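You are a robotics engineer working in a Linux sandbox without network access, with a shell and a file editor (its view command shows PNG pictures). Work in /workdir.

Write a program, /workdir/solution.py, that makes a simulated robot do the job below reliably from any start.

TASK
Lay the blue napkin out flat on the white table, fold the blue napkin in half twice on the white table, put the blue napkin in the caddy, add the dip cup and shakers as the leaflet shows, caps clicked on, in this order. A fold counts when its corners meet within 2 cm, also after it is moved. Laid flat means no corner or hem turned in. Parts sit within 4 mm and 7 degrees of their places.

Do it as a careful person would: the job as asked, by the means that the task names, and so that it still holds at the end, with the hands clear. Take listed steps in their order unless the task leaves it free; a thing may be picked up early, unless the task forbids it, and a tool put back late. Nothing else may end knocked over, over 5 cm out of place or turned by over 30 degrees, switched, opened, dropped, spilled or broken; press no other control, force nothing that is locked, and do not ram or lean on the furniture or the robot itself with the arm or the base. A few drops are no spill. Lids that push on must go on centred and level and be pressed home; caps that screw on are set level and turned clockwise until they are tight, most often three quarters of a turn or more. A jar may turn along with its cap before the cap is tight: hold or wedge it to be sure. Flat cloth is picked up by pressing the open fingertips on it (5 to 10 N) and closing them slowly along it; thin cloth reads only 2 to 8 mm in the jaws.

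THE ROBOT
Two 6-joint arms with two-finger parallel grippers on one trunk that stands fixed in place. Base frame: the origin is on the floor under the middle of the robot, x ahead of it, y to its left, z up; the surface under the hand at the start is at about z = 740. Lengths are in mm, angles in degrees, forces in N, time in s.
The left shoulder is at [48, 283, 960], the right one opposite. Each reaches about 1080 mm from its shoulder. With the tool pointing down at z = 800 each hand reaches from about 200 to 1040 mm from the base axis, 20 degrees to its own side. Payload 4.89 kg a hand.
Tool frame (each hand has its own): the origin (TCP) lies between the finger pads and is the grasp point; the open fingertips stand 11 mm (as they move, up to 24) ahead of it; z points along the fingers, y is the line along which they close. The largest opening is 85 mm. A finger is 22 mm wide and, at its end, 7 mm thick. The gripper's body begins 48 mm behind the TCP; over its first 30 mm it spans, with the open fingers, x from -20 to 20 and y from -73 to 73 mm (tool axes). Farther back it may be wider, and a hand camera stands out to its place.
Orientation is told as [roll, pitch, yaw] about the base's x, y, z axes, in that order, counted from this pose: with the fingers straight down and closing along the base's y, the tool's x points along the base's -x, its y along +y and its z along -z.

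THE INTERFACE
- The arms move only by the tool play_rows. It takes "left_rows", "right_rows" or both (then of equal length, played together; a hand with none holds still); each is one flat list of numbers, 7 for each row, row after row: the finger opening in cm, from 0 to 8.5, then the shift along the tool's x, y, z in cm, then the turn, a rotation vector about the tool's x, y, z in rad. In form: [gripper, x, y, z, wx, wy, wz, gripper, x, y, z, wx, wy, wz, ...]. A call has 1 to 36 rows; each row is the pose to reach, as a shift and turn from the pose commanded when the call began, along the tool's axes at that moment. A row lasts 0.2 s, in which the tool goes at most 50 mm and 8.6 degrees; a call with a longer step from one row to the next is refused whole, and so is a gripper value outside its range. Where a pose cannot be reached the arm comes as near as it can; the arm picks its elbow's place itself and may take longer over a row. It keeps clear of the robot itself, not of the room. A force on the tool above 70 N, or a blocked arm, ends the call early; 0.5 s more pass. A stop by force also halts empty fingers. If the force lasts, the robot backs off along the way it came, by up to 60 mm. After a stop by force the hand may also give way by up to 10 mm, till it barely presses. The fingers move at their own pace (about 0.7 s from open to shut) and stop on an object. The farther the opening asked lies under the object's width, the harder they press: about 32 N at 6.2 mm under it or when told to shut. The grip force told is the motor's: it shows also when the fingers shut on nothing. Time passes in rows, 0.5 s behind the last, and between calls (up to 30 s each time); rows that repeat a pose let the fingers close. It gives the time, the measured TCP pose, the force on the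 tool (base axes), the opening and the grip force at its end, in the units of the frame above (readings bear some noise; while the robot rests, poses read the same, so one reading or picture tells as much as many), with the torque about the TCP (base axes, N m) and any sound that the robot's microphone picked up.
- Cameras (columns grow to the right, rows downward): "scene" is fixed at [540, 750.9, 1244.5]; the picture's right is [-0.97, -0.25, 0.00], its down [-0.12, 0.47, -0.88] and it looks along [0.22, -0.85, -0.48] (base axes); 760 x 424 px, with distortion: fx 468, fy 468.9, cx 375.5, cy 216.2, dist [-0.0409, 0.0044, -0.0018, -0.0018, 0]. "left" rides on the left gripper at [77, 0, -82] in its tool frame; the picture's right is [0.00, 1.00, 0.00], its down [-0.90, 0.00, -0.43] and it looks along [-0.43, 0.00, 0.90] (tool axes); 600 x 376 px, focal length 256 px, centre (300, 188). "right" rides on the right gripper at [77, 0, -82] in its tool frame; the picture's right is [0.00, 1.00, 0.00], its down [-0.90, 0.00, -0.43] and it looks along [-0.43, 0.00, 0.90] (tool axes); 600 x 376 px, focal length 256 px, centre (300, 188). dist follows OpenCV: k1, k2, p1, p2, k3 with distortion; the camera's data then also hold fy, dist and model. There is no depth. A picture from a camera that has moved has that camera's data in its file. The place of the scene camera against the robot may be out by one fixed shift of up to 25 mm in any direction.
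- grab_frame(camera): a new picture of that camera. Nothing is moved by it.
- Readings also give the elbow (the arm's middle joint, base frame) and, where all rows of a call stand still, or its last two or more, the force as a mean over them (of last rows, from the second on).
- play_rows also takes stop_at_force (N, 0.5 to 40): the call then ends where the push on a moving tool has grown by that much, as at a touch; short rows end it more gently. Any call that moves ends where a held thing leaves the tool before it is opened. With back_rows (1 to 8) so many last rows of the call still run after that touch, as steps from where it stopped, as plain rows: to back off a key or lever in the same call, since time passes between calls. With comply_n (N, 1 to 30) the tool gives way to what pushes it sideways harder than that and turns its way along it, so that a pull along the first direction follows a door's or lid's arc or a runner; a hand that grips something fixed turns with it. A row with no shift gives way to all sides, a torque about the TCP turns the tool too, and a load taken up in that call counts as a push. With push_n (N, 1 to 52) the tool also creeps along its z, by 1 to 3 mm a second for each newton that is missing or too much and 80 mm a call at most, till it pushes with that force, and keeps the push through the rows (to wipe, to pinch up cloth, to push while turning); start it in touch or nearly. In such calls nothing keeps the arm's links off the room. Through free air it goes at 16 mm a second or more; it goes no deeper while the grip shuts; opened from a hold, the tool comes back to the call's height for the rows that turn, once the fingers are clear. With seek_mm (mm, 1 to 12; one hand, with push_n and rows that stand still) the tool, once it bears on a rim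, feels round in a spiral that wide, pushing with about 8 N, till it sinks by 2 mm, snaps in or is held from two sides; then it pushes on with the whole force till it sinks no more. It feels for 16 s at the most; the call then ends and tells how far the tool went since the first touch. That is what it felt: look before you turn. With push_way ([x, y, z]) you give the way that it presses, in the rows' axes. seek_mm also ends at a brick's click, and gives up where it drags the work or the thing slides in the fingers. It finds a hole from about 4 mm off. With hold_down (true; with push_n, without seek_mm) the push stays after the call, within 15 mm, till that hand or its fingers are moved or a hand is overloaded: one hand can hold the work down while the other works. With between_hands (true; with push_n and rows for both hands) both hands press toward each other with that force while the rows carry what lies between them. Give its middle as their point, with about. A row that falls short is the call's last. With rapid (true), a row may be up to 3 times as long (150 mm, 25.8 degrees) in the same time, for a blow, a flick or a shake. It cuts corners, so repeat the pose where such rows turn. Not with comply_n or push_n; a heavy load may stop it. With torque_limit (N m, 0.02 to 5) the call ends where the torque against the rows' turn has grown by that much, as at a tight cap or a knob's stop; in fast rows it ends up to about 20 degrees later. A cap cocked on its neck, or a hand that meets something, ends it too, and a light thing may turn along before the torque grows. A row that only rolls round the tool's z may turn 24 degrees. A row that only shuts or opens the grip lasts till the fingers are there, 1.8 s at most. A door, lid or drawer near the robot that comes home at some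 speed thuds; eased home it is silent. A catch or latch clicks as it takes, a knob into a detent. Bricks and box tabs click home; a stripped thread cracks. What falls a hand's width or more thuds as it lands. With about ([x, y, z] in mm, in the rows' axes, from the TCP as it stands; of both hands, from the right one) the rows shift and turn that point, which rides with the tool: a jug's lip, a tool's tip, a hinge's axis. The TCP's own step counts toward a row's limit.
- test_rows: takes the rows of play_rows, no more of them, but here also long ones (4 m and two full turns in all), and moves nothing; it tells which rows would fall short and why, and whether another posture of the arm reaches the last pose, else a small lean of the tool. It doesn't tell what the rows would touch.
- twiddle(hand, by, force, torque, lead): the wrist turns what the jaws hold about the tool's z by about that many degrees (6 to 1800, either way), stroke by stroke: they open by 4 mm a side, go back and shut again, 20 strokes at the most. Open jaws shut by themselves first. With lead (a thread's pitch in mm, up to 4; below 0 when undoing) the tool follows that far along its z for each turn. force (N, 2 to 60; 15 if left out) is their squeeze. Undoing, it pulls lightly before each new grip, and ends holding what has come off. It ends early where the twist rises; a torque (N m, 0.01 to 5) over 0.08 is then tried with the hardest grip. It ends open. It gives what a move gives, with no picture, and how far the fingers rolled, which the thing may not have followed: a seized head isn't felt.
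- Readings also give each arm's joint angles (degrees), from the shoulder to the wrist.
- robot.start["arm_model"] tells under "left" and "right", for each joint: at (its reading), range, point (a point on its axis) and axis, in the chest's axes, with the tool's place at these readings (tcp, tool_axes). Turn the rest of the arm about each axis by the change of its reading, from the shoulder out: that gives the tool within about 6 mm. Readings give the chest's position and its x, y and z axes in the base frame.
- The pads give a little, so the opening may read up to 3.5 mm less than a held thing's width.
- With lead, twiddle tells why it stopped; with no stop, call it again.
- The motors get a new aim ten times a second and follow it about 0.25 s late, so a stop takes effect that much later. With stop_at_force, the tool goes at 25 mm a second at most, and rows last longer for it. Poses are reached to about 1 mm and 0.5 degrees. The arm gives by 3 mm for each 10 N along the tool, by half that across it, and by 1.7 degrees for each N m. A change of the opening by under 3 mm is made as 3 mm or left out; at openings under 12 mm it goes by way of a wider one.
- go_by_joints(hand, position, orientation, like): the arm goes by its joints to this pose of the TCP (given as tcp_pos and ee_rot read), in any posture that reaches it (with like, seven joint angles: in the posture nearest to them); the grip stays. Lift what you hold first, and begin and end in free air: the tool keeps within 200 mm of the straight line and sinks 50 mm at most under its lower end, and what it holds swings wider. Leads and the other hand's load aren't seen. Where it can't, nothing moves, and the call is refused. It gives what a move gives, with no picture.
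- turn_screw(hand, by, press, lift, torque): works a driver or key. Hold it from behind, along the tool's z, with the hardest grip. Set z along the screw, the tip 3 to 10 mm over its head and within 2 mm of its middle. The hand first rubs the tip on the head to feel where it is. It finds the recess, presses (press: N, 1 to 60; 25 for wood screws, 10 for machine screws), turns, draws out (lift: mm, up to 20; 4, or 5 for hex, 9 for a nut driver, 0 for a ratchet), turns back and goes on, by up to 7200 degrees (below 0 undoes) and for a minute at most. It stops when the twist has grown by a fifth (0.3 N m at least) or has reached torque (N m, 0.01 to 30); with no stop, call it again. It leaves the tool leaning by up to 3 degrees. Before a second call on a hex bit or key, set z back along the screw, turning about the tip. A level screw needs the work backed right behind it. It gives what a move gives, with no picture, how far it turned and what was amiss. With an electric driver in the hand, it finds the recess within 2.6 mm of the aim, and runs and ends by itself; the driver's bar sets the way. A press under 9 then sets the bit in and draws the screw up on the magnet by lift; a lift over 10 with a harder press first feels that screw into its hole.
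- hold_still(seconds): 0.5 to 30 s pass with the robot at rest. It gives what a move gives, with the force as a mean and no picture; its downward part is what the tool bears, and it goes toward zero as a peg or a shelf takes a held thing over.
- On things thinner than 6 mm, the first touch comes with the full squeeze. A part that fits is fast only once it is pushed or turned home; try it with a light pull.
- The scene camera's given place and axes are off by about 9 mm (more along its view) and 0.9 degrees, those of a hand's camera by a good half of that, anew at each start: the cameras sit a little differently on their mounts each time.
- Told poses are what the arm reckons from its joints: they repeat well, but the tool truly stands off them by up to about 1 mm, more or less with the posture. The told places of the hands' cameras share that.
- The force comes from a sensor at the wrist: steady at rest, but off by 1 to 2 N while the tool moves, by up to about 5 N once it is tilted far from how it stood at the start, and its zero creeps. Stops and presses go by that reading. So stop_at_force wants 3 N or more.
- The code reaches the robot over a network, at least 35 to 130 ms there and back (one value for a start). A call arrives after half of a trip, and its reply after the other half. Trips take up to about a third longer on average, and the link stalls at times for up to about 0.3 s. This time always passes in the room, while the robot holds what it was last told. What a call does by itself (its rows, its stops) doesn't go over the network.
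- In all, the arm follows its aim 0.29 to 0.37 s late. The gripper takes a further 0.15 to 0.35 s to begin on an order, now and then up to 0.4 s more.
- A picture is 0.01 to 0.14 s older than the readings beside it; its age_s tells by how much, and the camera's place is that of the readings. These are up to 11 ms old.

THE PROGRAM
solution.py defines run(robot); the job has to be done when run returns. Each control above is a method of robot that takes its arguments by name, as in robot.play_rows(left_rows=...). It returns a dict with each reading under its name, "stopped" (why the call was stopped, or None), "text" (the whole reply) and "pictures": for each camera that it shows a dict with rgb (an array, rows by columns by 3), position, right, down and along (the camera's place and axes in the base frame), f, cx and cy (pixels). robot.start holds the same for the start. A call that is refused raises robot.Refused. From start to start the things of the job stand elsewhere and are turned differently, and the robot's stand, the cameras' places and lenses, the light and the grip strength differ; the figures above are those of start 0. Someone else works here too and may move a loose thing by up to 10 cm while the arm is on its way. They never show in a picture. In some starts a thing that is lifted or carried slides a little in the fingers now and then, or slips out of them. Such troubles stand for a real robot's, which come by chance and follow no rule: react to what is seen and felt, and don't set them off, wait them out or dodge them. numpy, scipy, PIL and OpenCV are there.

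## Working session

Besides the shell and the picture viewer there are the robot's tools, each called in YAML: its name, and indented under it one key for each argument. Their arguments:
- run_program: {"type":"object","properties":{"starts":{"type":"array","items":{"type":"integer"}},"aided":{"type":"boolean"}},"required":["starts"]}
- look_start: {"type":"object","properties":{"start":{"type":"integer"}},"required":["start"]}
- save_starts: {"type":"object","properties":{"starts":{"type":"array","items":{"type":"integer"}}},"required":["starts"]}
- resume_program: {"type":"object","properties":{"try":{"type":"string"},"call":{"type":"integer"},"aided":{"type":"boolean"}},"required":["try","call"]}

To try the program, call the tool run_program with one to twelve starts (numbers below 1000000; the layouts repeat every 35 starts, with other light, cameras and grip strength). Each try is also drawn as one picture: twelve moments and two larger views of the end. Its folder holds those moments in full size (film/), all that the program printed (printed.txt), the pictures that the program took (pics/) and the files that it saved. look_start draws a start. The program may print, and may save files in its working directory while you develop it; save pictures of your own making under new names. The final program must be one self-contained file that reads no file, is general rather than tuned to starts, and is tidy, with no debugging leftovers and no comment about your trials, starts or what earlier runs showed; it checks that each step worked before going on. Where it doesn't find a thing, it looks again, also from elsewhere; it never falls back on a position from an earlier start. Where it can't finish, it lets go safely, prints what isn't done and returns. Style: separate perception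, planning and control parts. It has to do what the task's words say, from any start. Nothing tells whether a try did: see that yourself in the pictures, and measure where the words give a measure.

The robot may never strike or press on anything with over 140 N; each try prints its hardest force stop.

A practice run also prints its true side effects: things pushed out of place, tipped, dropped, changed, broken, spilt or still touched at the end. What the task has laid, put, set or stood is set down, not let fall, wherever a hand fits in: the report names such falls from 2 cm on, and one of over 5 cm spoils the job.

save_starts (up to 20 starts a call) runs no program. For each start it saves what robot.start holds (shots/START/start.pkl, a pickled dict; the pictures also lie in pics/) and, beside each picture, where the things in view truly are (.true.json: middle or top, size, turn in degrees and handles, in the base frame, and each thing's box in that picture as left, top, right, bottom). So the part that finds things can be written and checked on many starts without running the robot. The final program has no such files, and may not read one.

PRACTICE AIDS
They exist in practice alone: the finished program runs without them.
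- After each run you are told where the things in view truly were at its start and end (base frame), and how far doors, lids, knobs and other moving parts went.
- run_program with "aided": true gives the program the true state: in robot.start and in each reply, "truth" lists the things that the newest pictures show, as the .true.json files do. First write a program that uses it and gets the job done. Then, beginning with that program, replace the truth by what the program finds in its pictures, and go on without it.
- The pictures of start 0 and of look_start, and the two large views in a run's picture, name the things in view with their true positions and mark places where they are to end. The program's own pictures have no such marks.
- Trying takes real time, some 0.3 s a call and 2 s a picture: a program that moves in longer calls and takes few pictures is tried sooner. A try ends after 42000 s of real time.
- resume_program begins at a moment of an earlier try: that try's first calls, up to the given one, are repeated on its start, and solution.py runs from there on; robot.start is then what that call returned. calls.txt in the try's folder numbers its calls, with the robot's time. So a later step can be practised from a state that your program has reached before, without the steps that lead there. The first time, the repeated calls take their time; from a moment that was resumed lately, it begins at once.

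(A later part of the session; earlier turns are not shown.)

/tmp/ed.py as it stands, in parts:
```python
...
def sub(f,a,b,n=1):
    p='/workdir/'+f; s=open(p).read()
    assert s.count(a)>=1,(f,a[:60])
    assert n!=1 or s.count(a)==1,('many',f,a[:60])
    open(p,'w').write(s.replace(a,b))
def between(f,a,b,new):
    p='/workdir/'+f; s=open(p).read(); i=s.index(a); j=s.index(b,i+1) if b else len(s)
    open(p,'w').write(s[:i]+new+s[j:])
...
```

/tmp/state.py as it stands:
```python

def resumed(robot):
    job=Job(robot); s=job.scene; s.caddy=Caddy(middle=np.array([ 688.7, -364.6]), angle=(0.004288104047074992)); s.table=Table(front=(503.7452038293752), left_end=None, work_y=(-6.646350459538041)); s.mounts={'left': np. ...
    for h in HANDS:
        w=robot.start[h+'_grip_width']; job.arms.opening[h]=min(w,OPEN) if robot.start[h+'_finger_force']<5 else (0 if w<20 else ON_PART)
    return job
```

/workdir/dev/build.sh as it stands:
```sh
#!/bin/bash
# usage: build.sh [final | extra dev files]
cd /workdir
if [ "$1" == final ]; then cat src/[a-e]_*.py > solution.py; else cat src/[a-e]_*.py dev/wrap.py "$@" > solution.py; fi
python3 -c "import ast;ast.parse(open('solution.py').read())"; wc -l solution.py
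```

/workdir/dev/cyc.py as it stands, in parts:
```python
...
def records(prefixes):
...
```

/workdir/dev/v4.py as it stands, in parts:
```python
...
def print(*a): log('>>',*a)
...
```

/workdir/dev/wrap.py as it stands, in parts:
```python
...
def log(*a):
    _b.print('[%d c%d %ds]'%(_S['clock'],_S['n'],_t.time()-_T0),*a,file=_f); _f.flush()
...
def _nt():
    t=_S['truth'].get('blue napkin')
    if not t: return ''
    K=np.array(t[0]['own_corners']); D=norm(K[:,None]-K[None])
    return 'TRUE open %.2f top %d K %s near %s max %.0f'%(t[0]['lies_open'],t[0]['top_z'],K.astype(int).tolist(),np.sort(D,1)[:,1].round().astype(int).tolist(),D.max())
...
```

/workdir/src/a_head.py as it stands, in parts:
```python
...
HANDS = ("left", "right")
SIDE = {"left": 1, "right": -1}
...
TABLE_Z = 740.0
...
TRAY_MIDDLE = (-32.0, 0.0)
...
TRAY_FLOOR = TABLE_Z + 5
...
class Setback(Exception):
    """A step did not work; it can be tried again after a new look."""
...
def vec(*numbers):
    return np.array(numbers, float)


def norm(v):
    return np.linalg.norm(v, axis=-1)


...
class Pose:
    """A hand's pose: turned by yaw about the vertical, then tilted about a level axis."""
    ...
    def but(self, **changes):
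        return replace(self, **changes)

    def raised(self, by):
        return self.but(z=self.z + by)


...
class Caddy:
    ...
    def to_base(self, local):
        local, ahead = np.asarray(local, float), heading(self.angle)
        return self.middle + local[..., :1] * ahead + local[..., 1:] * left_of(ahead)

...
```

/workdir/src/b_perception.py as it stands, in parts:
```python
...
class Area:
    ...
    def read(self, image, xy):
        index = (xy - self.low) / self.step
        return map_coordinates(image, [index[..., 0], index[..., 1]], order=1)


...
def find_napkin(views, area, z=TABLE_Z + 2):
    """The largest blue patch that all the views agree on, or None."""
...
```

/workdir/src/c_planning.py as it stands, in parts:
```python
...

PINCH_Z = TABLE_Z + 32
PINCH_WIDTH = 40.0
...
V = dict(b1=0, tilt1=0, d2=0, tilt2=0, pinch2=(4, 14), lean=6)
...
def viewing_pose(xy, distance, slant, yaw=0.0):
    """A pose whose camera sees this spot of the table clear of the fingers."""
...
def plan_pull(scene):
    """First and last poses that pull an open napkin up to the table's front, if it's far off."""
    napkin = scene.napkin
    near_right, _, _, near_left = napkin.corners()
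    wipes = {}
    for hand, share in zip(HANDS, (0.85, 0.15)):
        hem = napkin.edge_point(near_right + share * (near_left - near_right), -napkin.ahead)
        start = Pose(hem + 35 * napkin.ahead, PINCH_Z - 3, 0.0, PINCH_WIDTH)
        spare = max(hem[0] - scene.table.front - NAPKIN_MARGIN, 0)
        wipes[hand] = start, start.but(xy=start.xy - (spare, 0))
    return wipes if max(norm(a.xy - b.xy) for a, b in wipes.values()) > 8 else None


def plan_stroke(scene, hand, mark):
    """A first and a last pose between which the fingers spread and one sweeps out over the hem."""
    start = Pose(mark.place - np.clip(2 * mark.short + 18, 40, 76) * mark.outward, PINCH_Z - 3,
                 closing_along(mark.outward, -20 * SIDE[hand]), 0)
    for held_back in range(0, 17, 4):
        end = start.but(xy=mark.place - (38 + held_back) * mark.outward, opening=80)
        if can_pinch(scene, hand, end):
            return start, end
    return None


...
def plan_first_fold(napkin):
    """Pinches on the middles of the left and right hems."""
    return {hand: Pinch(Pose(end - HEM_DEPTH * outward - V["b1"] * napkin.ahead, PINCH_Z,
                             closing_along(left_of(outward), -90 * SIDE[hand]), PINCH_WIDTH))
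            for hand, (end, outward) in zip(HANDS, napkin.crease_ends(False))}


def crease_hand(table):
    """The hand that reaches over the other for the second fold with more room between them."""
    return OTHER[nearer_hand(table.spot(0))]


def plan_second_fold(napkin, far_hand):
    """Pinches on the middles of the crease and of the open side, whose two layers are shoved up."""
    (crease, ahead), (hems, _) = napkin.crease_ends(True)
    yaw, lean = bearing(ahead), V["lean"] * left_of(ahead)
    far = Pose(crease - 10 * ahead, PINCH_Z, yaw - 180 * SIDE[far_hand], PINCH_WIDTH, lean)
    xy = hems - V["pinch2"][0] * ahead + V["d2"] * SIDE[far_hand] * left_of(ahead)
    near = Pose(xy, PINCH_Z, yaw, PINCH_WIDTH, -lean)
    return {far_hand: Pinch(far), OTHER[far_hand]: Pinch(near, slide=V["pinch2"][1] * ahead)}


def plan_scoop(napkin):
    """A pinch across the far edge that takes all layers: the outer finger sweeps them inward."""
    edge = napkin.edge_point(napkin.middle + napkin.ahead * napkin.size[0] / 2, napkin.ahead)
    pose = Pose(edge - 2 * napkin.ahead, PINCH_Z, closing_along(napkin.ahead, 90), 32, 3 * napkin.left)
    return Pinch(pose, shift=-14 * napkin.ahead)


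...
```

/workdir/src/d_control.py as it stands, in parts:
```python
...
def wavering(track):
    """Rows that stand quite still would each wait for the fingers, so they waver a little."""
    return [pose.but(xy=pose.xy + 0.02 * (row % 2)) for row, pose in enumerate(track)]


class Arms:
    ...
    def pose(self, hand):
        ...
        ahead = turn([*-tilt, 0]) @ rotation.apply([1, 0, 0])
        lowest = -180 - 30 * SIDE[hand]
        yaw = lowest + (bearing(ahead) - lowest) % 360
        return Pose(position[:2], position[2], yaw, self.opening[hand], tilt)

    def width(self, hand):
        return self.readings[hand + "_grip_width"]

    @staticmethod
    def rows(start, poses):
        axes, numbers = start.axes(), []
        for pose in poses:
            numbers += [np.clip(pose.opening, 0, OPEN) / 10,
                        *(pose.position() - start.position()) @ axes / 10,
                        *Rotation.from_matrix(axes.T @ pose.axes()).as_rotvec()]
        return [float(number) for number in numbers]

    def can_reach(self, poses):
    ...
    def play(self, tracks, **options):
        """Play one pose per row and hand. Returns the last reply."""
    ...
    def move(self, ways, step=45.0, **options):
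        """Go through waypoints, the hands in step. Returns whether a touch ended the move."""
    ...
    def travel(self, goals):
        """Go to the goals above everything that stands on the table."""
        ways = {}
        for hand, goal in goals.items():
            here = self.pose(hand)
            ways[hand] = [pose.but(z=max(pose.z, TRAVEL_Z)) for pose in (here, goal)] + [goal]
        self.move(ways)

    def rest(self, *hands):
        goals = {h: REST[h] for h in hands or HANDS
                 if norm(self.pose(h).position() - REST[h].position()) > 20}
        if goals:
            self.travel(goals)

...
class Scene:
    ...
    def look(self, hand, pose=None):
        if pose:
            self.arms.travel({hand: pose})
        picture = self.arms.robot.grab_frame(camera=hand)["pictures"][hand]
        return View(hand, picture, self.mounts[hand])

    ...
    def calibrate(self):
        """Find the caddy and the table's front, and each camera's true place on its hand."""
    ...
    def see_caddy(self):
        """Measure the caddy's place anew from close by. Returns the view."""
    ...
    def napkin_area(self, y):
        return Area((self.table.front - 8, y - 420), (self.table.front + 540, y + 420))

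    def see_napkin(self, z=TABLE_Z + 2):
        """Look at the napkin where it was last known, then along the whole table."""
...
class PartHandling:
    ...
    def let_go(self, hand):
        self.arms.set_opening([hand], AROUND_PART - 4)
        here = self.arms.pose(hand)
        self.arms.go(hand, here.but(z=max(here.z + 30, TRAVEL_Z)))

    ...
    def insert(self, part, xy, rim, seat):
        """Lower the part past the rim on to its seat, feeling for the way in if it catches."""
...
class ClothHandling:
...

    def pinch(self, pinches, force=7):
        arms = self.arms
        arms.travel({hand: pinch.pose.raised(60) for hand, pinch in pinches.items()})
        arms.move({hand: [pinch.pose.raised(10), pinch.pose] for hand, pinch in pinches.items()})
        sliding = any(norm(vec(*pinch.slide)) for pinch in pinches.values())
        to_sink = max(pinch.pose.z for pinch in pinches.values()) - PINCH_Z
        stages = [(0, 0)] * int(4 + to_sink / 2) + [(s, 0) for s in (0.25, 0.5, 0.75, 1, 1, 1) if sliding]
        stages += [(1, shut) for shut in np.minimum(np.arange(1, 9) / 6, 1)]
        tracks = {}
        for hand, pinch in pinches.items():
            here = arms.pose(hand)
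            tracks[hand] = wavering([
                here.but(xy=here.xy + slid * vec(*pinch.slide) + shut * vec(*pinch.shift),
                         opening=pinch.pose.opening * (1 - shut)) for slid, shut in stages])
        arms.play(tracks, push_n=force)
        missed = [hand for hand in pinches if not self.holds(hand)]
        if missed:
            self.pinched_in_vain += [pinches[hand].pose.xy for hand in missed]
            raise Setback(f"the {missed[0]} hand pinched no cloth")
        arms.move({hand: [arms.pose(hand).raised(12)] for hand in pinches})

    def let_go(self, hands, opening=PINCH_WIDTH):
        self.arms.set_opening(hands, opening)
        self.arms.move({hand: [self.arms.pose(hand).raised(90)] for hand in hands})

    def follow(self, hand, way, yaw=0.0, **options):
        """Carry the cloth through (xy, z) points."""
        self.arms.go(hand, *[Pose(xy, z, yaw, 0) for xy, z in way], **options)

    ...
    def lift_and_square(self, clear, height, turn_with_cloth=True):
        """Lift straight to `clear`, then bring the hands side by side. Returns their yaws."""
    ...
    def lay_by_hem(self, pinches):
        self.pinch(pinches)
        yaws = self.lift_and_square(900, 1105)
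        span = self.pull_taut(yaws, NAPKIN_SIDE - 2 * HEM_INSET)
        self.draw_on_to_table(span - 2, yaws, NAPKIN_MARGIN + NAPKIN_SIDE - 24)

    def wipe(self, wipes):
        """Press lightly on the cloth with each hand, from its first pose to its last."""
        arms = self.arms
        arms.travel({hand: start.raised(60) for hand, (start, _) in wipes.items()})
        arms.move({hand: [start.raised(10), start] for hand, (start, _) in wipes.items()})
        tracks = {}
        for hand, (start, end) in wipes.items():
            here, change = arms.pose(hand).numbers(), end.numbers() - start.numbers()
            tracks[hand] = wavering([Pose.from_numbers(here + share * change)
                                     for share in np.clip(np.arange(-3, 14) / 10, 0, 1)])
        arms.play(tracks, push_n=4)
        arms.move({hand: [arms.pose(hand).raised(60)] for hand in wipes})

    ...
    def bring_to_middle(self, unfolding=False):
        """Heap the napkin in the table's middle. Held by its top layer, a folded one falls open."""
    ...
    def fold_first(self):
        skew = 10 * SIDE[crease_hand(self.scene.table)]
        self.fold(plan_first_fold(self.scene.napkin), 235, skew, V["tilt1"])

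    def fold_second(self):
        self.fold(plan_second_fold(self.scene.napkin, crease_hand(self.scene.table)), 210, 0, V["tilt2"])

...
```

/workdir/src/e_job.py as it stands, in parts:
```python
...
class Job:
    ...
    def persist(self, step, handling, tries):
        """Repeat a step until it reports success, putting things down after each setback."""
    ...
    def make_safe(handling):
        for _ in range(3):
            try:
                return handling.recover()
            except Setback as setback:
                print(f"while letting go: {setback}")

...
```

```bash
cd /workdir && sed -n 283,316p runs/035_start121/calls.txt | cut -c1-330; cat dev/res.sh dev/i3.py; grep -n "resumed" -r dev/*.py | head
```

```text
283 665.5 s play_rows
284 665.7 s grab_frame
285 669.7 s play_rows
286 673.5 s play_rows
287 674.9 s play_rows
288 684.4 s play_rows
289 685.5 s play_rows
290 689.4 s play_rows
291 692.4 s play_rows
292 692.5 s grab_frame
293 694.8 s play_rows
294 695.0 s grab_frame
295 699.0 s play_rows
296 702.9 s play_rows
297 704.2 s play_rows
298 708.6 s play_rows
299 711.3 s play_rows
300 712.7 s play_rows
301 716.3 s play_rows
302 718.7 s play_rows
303 720.1 s play_rows
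304 723.5 s play_rows
305 726.9 s play_rows
306 727.0 s grab_frame
307 729.3 s play_rows
308 729.4 s grab_frame
309 733.5 s play_rows
310 737.1 s play_rows
311 738.5 s play_rows
312 743.1 s play_rows
313 745.1 s play_rows
314 746.5 s play_rows
315 750.0 s play_rows
316 753.2 s play_rows
#!/bin/bash
# usage: res.sh run_folder experiment.py : builds a solution that resumes with that run's calibration
cd /workdir
python3 - "$1" > /tmp/state.py <<'P'
import sys,re
L=open('runs/'+sys.argv[1]+'/log.txt').read().split('\n')
l=[l for l in L if 'calibrate' in l][0].split('calibrate ')[1].replace('np.float64','').replace('array','np.array')
c,rest=l.split(' Table('); t,m=rest.split(' {',1)
le=[l for l in L if 'see_parts' in l][0].split()[5]
print('''
def resumed(robot):
    job=Job(robot); s=job.scene; s.caddy=%s; s.table=Table(%s; s.mounts={%s; s.table.left_end=%s
    for h in HANDS:
        w=robot.start[h+'_grip_width']; job.arms.opening[h]=min(w,OPEN) if robot.start[h+'_finger_force']<5 else (0 if w<20 else ON_PART)
    return job
'''%(c,t,m,le))
P
dev/build.sh /tmp/state.py "${@:2}"
def shot(job,name,cams=('left','right','scene')):
    for c in cams:
        p=job.arms.robot.grab_frame(camera=c)['pictures'][c]; cv2.imwrite('x_%s_%s.jpg'%(name,c),p['rgb'][:,:,::-1])
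    log(name,_nt())
def custom(robot):
    job=resumed(robot); s=job.scene; c=job.cloth; table=s.table; arms=job.arms
    s.see_napkin()
    c.pinch(plan_second_fold(s.napkin,1)); shot(job,'0',('left','right'))
    here = {hand: arms.pose(hand) for hand in HANDS}
    arms.move({hand: [here[hand].but(z=945)] for hand in HANDS}, step=35); shot(job,'1')
    way = [(-34, 945), (-44, 850), (-4, 810), (76, 795), (196, 780), (236, 772)]
    sp=vec(0, norm(here["left"].xy - here["right"].xy) + 2); yw={hand: -90.0 * SIDE[hand] for hand in HANDS}
    c.sweep([(table.spot(x, -20), z) for x, z in way],sp,yw, step=35); shot(job,'2',('right','scene'))
    arms.set_opening(HANDS,40); shot(job,'3',('right',))
    c.let_go(HANDS); arms.rest()
    n=s.see_napkin()
    p=job.scene.look('right',viewing_pose(n.middle+(20,-70),200,65,90)); cv2.imwrite('x_4.jpg',p.rgb.clip(0,255).astype(np.uint8)[:,:,::-1]); log(_nt())
dev/i1.py:13:    job=resumed(robot); s=job.scene
dev/i2.py:2:    job=resumed(robot); s=job.scene
dev/i3.py:6:    job=resumed(robot); s=job.scene; c=job.cloth; table=s.table; arms=job.arms
```

```bash
cd /workdir && cat > dev/j1.py <<'E'
def st(job,name,hands=HANDS):
    r=job.arms.readings
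    log(name,*[(h,vec(*r[h+'_tcp_pos']),'F',vec(*r[h+'_wrist_force']),'w',r[h+'_grip_width'],'gf',r[h+'_finger_force']) for h in hands])
def shot(job,name,cams=('left','right','scene')):
    for c in cams:
        p=job.arms.robot.grab_frame(camera=c)['pictures'][c]; cv2.imwrite('x_%s_%s.jpg'%(name,c),p['rgb'][:,:,::-1])
    log(name,_nt())
def custom(robot):
    job=resumed(robot); s=job.scene; c=job.cloth; table=s.table; arms=job.arms
    s.see_napkin()
    pinches=plan_first_fold(s.napkin)
    arms.travel({hand: pinch.pose.raised(60) for hand, pinch in pinches.items()})
    arms.move({hand: [pinch.pose.raised(10), pinch.pose] for hand, pinch in pinches.items()})
    st(job,'down'); shot(job,'0',HANDS)
    for k in range(3):
        r=arms.play({h:wavering([arms.pose(h)]*4) for h in HANDS},push_n=7); st(job,'press')
    log(r['text'])
    shot(job,'1',HANDS)
    r=arms.play({h:wavering([arms.pose(h).but(opening=40*(1-x)) for x in np.minimum(np.arange(1, 9) / 6, 1)]) for h in HANDS},push_n=7); st(job,'shut')
    log(r['text'])
    shot(job,'2',HANDS)
E
dev/res.sh 035_start121 dev/j1.py
```

```text
1794 solution.py
```

resume_program:
  try: "035_start121"
  call: 295
  aided: true

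```text
start 121: the program ran to its end; ended at 724 s after 17 calls; force stops 0; side effects: taster napkin is still touched; picture: runs/036_start121/film.png
truly, at the start (base frame, mm): blue napkin middle [798.0, 276.0, 760.0], its own corners [[702.0, 318.0, 741.0], [736.0, 210.0, 742.0], [832.0, 316.0, 781.0], [831.0, 375.0, 741.0]], 21% lying open; white table top [820.0, -5.0, 740.0], turned 0.0 degrees; caddy top [657.0, -315.0, 745.0], turned -90.0 degrees; salt shaker middle [629.0, 223.0, 775.0], turned -9.0 degrees; pepper shaker middle [655.0, 430.0, 775.0], turned -70.0 degrees; dip cup middle [880.0, 410.0, 762.0], turned 117.0 degrees; shaker cap middle [656.0, 329.0, 748.0], turned 29.0 degrees; shaker cap middle [727.0, 389.0, 748.0], turned 155.0 degrees; caddy middle [689.0, -315.0, 754.0], turned -90.0 degrees; caddy leaflet middle [955.0, -138.0, 873.0], turned -91.0 degrees
truly, at the end (base frame, mm): blue napkin middle [698.0, 49.0, 743.0], its own corners [[557.0, 222.0, 742.0], [557.0, -110.0, 751.0], [836.0, -126.0, 742.0], [838.0, 198.0, 758.0]], 88% lying open; salt shaker middle [562.0, 464.0, 775.0], turned -9.0 degrees; pepper shaker middle [655.0, 430.0, 775.0], turned -70.0 degrees; dip cup middle [880.0, 410.0, 762.0], turned 117.0 degrees; shaker cap middle [574.0, 366.0, 748.0], turned 29.0 degrees; shaker cap middle [727.0, 389.0, 748.0], turned 155.0 degrees; caddy middle [689.0, -315.0, 754.0], turned -90.0 degrees; caddy leaflet middle [955.0, -138.0, 873.0], turned -91.0 degrees
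```

```bash
cd /workdir; cut -c1-330 runs/036_start121/log.txt; cat runs/036_start121/calls.txt | tail -20; ls runs/036_start121
```

```text
[704 c4 1258s] napkin [694.6  52.2] size [336.1 339.5] ang -3 sides [327.4 334.1 313.4 333.6] cover 0.994 TRUE open 0.99 top 757 K [[540, 224, 742], [523, -105, 752], [854, -122, 744], [855, 200, 757]] near [316, 330, 322, 316] max 467
[714 c7 1264s] down ('left', array([702.2, 204.9, 772.2]), 'F', array([-0.2, -0.6,  1.3]), 'w', 40.5, 'gf', 0.1) ('right', array([ 687.5, -101.9,  772.5]), 'F', array([-0.2, -0.5, -0.1]), 'w', 40.0, 'gf', 0.1)
[714 c9 1265s] 0 TRUE open 0.99 top 757 K [[540, 224, 742], [523, -105, 752], [854, -122, 744], [855, 200, 757]] near [316, 330, 322, 316] max 467
[715 c10 1267s] press ('left', array([701.9, 205.1, 767.6]), 'F', array([0.2, 0. , 1.4]), 'w', 40.5, 'gf', 0.0) ('right', array([ 688. , -102.4,  763.9]), 'F', array([-1.1, -0.9,  7.9]), 'w', 40.5, 'gf', 1.2)
[717 c11 1271s] press ('left', array([701.9, 205.2, 763.4]), 'F', array([ 0.1, -0.7,  3.2]), 'w', 40.5, 'gf', 0.4) ('right', array([ 688.1, -102.4,  763.9]), 'F', array([-1.7, -0.8,  7.1]), 'w', 40.5, 'gf', 0.7)
[719 c12 1275s] press ('left', array([702. , 205.2, 763.3]), 'F', array([-0.1,  0. ,  5.8]), 'w', 40.5, 'gf', 0.4) ('right', array([ 688.1, -102.4,  763.9]), 'F', array([-1.6, -1. ,  7.3]), 'w', 40.5, 'gf', 1.0)
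[719 c12 1275s] clock: 719.1
left_tcp_pos: [702.0, 205.2, 763.3]
left_ee_rot: [0.0, 0.1, -92.7]
left_wrist_force: [-0.1, 0.0, 5.8]
left_mean force: [-0.18, -0.27, 6.0]
left_ft_torque: [0.05, 0.09, 0.01]
left_grip_width: 40.5
left_finger_force: 0.4
left_joint angles: [7.1, 41.6, 0.0, 92.5, 134.1, 90.1, -85.6]
left_elbow: [338.9, 378.0, 1278.1]
right_tcp_pos: [688.1, -102.4, 763.9]
right_ee_rot: [-0.1, -0.1, 87.3]
right_wrist_force: [-1.6, -1.0, 7.3]
right_mean force: [-1.47, -0.74, 6.93]
right_ft_torque: [0.03, -0.01, 0.02]
right_grip_width: 40.5
right_finger_force: 1.0
right_joint angles: [15.8, 44.2, 0.0, 87.2, 131.5, 89.9, -71.5]
right_elbow: [342.9, -333.0, 1265.1]
left joints allow a turn about the tool's z of: [90.0, -260.0]
right joints allow a turn about the tool's z of: [240.0, -100.0]
chest position: [-0.3, -0.2, 960.2]
chest axes: [[1.0, 0.0, 0.0003], [0.0, 1.0, 0.0], [-0.0003, 0.0, 1.0]]
[719 c14 1276s] 1 TRUE open 0.99 top 757 K [[540, 224, 742], [523, -105, 752], [854, -122, 744], [855, 200, 757]] near [316, 330, 322, 316] max 467
[723 c15 1290s] shut ('left', array([702.5, 204.6, 765. ]), 'F', array([ 0.1, -0.6,  6.8]), 'w', 2.1, 'gf', 36.4) ('right', array([ 688.2, -102.4,  765.6]), 'F', array([-0.5,  0.4,  7.5]), 'w', 2.1, 'gf', 37.2)
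[723 c15 1290s] clock: 723.6
left_tcp_pos: [702.5, 204.6, 765.0]
left_ee_rot: [0.3, 0.2, -92.7]
left_wrist_force: [0.1, -0.6, 6.8]
left_mean force: [-0.24, -0.62, 7.35]
left_ft_torque: [0.05, 0.02, 0.01]
left_grip_width: 2.1
left_finger_force: 36.4
left_joint angles: [7.2, 41.4, 0.0, 92.5, 134.3, 90.2, -85.5]
left_elbow: [338.0, 377.9, 1279.1]
right_tcp_pos: [688.2, -102.4, 765.6]
right_ee_rot: [0.0, -0.3, 87.0]
right_wrist_force: [-0.5, 0.4, 7.5]
right_mean force: [-0.4, 0.08, 7.3]
right_ft_torque: [0.09, -0.01, 0.02]
right_grip_width: 2.1
right_finger_force: 37.2
right_joint angles: [15.7, 44.1, 0.0, 87.1, 131.3, 89.7, -71.3]
right_elbow: [342.9, -333.0, 1265.1]
left joints allow a turn about the tool's z of: [90.0, -260.0]
right joints allow a turn about the tool's z of: [240.0, -100.0]
chest position: [-0.3, -0.2, 960.2]
chest axes: [[1.0, 0.0, 0.0003], [0.0, 1.0, 0.0], [-0.0003, 0.0, 1.0]]
[723 c17 1292s] 2 TRUE open 0.88 top 758 K [[557, 222, 742], [557, -110, 751], [836, -126, 742], [838, 198, 758]] near [282, 280, 280, 282] max 446
[723 c17 1292s] END TRUE open 0.88 top 758 K [[557, 222, 742], [557, -110, 751], [836, -126, 742], [838, 198, 758]] near [282, 280, 280, 282] max 446
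293 694.8 s play_rows
294 695.0 s grab_frame
295 699.0 s play_rows
296 702.2 s play_rows
297 702.4 s grab_frame
298 704.6 s play_rows
299 704.7 s grab_frame
300 708.8 s play_rows
301 712.6 s play_rows
302 714.0 s play_rows
303 714.1 s grab_frame
304 714.3 s grab_frame
305 715.9 s play_rows
306 717.5 s play_rows
307 719.1 s play_rows
308 719.2 s grab_frame
309 719.4 s grab_frame
310 723.6 s play_rows
311 723.8 s grab_frame
312 724.0 s grab_frame
calls.txt
film
film.png
log.txt
nap_004.jpg
pics
printed.txt
solution.py
x_0_left.jpg
x_0_right.jpg
x_1_left.jpg
x_1_right.jpg
x_2_left.jpg
x_2_right.jpg
```

```bash
cd /workdir && for r in runs/035_start*; do grep -B1 "fold_second" $r/log.txt | grep pinch | sed 's/array//g' | cut -c1-150; done; python3 - <<'E'
import sys; sys.path.insert(0,'dev')
from cyc import *
for R in records(['035']):
    if 'F2' in R: print(R['name'],np.array(R['flat']['K'])[R['order'],2]-740,R['zF2'],R.get('zT'))
E
cat dev/ed.py
```

```text
[761 c331 1376s] pinch ('left', ([723.1,  -7.6]), -170, 2.4) ('right', ([585. , -32.4]), 10, 2.4)
[1033 c438 1907s] pinch ('left', ([724.8,  -5.6]), -170, 2.4) ('right', ([587.2, -31.4]), 10, 1.6)
[650 c296 976s] pinch ('right', ([725.8,  92.3]), 172, 1.6) ('left', ([590.7, 111.8]), -8, 1.6)
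[401 c181 550s] pinch ('left', ([730.1, -58.7]), -171, 2.3) ('right', ([592.3, -74.1]), 9, 2.3)
[972 c415 1669s] pinch ('left', ([725.7, -57.6]), -171, 2.3) ('right', ([589. , -79.7]), 9, 2.0)
[792 c335 1084s] pinch ('left', ([738.3, -59.2]), -170, 2.3) ('right', ([600.4, -83.2]), 10, 2.8)
[1152 c472 1823s] pinch ('left', ([736.9, -59.3]), -170, 1.6) ('right', ([593.3, -83.2]), 10, 1.6)
[423 c187 686s] pinch ('left', ([726.8,  -3.9]), -171, 2.4) ('right', ([587.8, -23. ]), 9, 1.9)
[891 c367 1540s] pinch ('left', ([727.8,  -7.5]), -172, 2.4) ('right', ([589.2, -22.2]), 8, 1.9)
35_100.0 [ 6.  6. 19. 10.] [ 1.  2.  2. 14.] [ 6.  6.  9. 23.]
35_100.1 [10.  4.  1.  1.] [1. 1. 5. 5.] [ 8.  9. 13. 13.]
35_104.0 [2. 8. 1. 3.] [ 1.  4. 16.  7.] None
35_108.0 [3. 4. 5. 9.] [ 1.  1.  1. 11.] [ 6.  7.  6. 16.]
35_108.1 [19. 12.  8.  1.] [1. 6. 1. 7.] [ 6. 12. 12. 23.]
35_112.0 [17.  1. 10. 12.] [ 1.  1.  2. 16.] [ 6.  6. 10. 23.]
35_112.1 [9. 1. 1. 1.] [1. 1. 9. 4.] [ 6. 14. 16. 10.]
35_116.0 [ 1. 11. 20.  9.] [3. 1. 1. 6.] None
35_116.1 [9. 7. 1. 5.] [ 1.  2. 18.  4.] None
import sys
def sub(f,a,b,n=1):
    p='/workdir/'+f; s=open(p).read()
    assert s.count(a)>=1,(f,a[:60])
    assert n!=1 or s.count(a)==1,('many',f,a[:60])
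    open(p,'w').write(s.replace(a,b))
def between(f,a,b,new):
    p='/workdir/'+f; s=open(p).read(); i=s.index(a); j=s.index(b,i+1) if b else len(s)
    open(p,'w').write(s[:i]+new+s[j:])
A,B,C,D,J='src/a_head.py','src/b_perception.py','src/c_planning.py','src/d_control.py','src/e_job.py'
```

```bash
cd /workdir && python3 - <<'E'
exec(open('/workdir/dev/ed.py').read())
between(D,"    def pinch(self, pinches, force=7):","        missed = [hand",'''    def touch_down(self, poses, force):
        """Go to the poses, then sink until every hand presses on the cloth."""
        arms = self.arms
        arms.travel({hand: pose.raised(60) for hand, pose in poses.items()})
        arms.move({hand: [pose.raised(10), pose] for hand, pose in poses.items()})
        for _ in range(10):
            arms.play({hand: wavering([arms.pose(hand)] * 5) for hand in poses}, push_n=force)
            if all(arms.upward_force(hand) > 0.75 * force for hand in poses):
                return
        raise Setback("the fingers did not come to rest on the cloth")

    def pinch(self, pinches, force=7):
        arms = self.arms
        self.touch_down({hand: pinch.pose for hand, pinch in pinches.items()}, force)
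        sliding = any(norm(vec(*pinch.slide)) for pinch in pinches.values())
        stages = [(share, 0) for share in (0.25, 0.5, 0.75, 1, 1, 1) if sliding]
        stages += [(1, shut) for shut in np.minimum(np.arange(1, 9) / 6, 1)]
        tracks = {}
        for hand, pinch in pinches.items():
            here = arms.pose(hand)
            tracks[hand] = wavering([
                here.but(xy=here.xy + slid * vec(*pinch.slide) + shut * vec(*pinch.shift),
                         opening=pinch.pose.opening * (1 - shut)) for slid, shut in stages])
        arms.play(tracks, push_n=force)
''')
sub(D,'''        arms.travel({hand: start.raised(60) for hand, (start, _) in wipes.items()})
        arms.move({hand: [start.raised(10), start] for hand, (start, _) in wipes.items()})
''','''        self.touch_down({hand: start for hand, (start, _) in wipes.items()}, 4)
''')
sub(D,"np.clip(np.arange(-3, 14) / 10, 0, 1)","np.minimum(np.arange(1, 14) / 10, 1)")
sub(D,'''    @staticmethod
    def rows(''','''    def upward_force(self, hand):
        return self.readings[hand + "_wrist_force"][2]

    @staticmethod
    def rows(''')
sub(C,"PINCH_Z = TABLE_Z + 32","PINCH_Z = TABLE_Z + 29")
sub(C,"np.clip(2 * mark.short + 18, 40, 76) * mark.outward, PINCH_Z - 3,","np.clip(2 * mark.short + 18, 40, 76) * mark.outward, PINCH_Z,")
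sub(C,"35 * napkin.ahead, PINCH_Z - 3, 0.0","35 * napkin.ahead, PINCH_Z, 0.0")
sub(C,'''    near = Pose(xy, PINCH_Z, yaw, PINCH_WIDTH, -lean)
''','''    near = Pose(xy, PINCH_Z, yaw, V.get("w2", PINCH_WIDTH), -lean)
''')
sub(D,"        self.pinch(pinches)\n        yaws = self.lift_and_square(945, 945)","        self.pinch(pinches, V.get('force', 7) if depth < 230 else 7)\n        yaws = self.lift_and_square(945, 945)")
E
cat > dev/v5.py <<'E'
import json as _js
CYCLES=3
def _K():
    t=_S['truth'].get('blue napkin'); return t and t[0]['own_corners']
def _meas(n): return dict(K=_K(),call=_S['n'],cover=round(n.cover,3),size=n.size.round(1).tolist(),mid=n.middle.round(1).tolist(),ahead=n.ahead.tolist(),top=_S['truth']['blue napkin'][0]['top_z'])
def choose(rng):
    p=lambda *o:o[rng.integers(len(o))]
    return dict(b1=0,tilt1=p(0,25),d2=0,tilt2=p(0,25),pinch2=p((4,14),(8,20),(0,16)),lean=6,force=p(7,11))
def print(*a): log('>>',*a)
def peek(job,R,name):
    p=job.arms.robot.grab_frame(camera='scene')['pictures']['scene']; R.setdefault('peek',{})[name]=_K()
def lay_in_tray(job,R):
    self=job.cloth; caddy = self.scene.caddy
    self.pinch({"right": plan_scoop(self.scene.napkin)}, force=8); peek(job,R,'pinch')
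    here = self.arms.pose("right")
    lift = [(here.xy - (back, 0), here.z + up) for back, up in ((0, 40), (60, 120), (140, 180))]
    lay = [(caddy.to_base((x, 0)), z) for x, z in ((-189, 950), (-199, 860), (-149, 815), (-69, 800), (1, 785), (38, 775))]
    self.follow("right", lift + lay[:1], 90 + caddy.angle, step=30); peek(job,R,'hang')
    self.follow("right", lay[1:], 90 + caddy.angle, step=30); peek(job,R,'laid')
    self.let_go(["right"], 26)
def custom(robot):
    job=Job(robot); s=job.scene; c=job.cloth; rng=np.random.default_rng(_S['key'])
    job.arms.rest(); s.calibrate(); job.persist(job.clear_work_area,job.parts,8)
    for k in range(CYCLES):
        V.update(choose(rng)); R=dict(V=dict(V)); job.hem_lays=0; n0=_S['clock']
        try:
            if k: job.persist(lambda:(s.see_napkin(),c.bring_to_middle(True),True)[2],c,4)
            job.persist(job.lay_flat,c,10); R['flat']=_meas(s.napkin); R['side']=SIDE[crease_hand(s.table)]; R['tflat']=_S['clock']-n0
            c.fold_first(); R['F1']=_meas(s.see_napkin(744))
            c.fold_second(); R['F2']=_meas(s.see_napkin(746))
            if s.napkin.cover<.27:
                job.arms.rest('left'); s.see_caddy(); lay_in_tray(job,R)
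                s.napkin=find_napkin([s.look("right", viewing_pose(s.caddy.to_base(TRAY_MIDDLE), 330, 5))],s.napkin_area(s.caddy.middle[1]), TRAY_FLOOR + 6)
                R['T']=_meas(s.napkin); R['caddy']=s.caddy.middle.tolist()
        except (Setback,GiveUp) as e:
            log('>> CYCLE',e); R['err']=str(e)[:60]; job.make_safe(c)
        open('cycles.jsonl','a').write(_js.dumps(R)+'\n')
E
dev/build.sh dev/v5.py; nproc
```

```text
1814 solution.py
2
```

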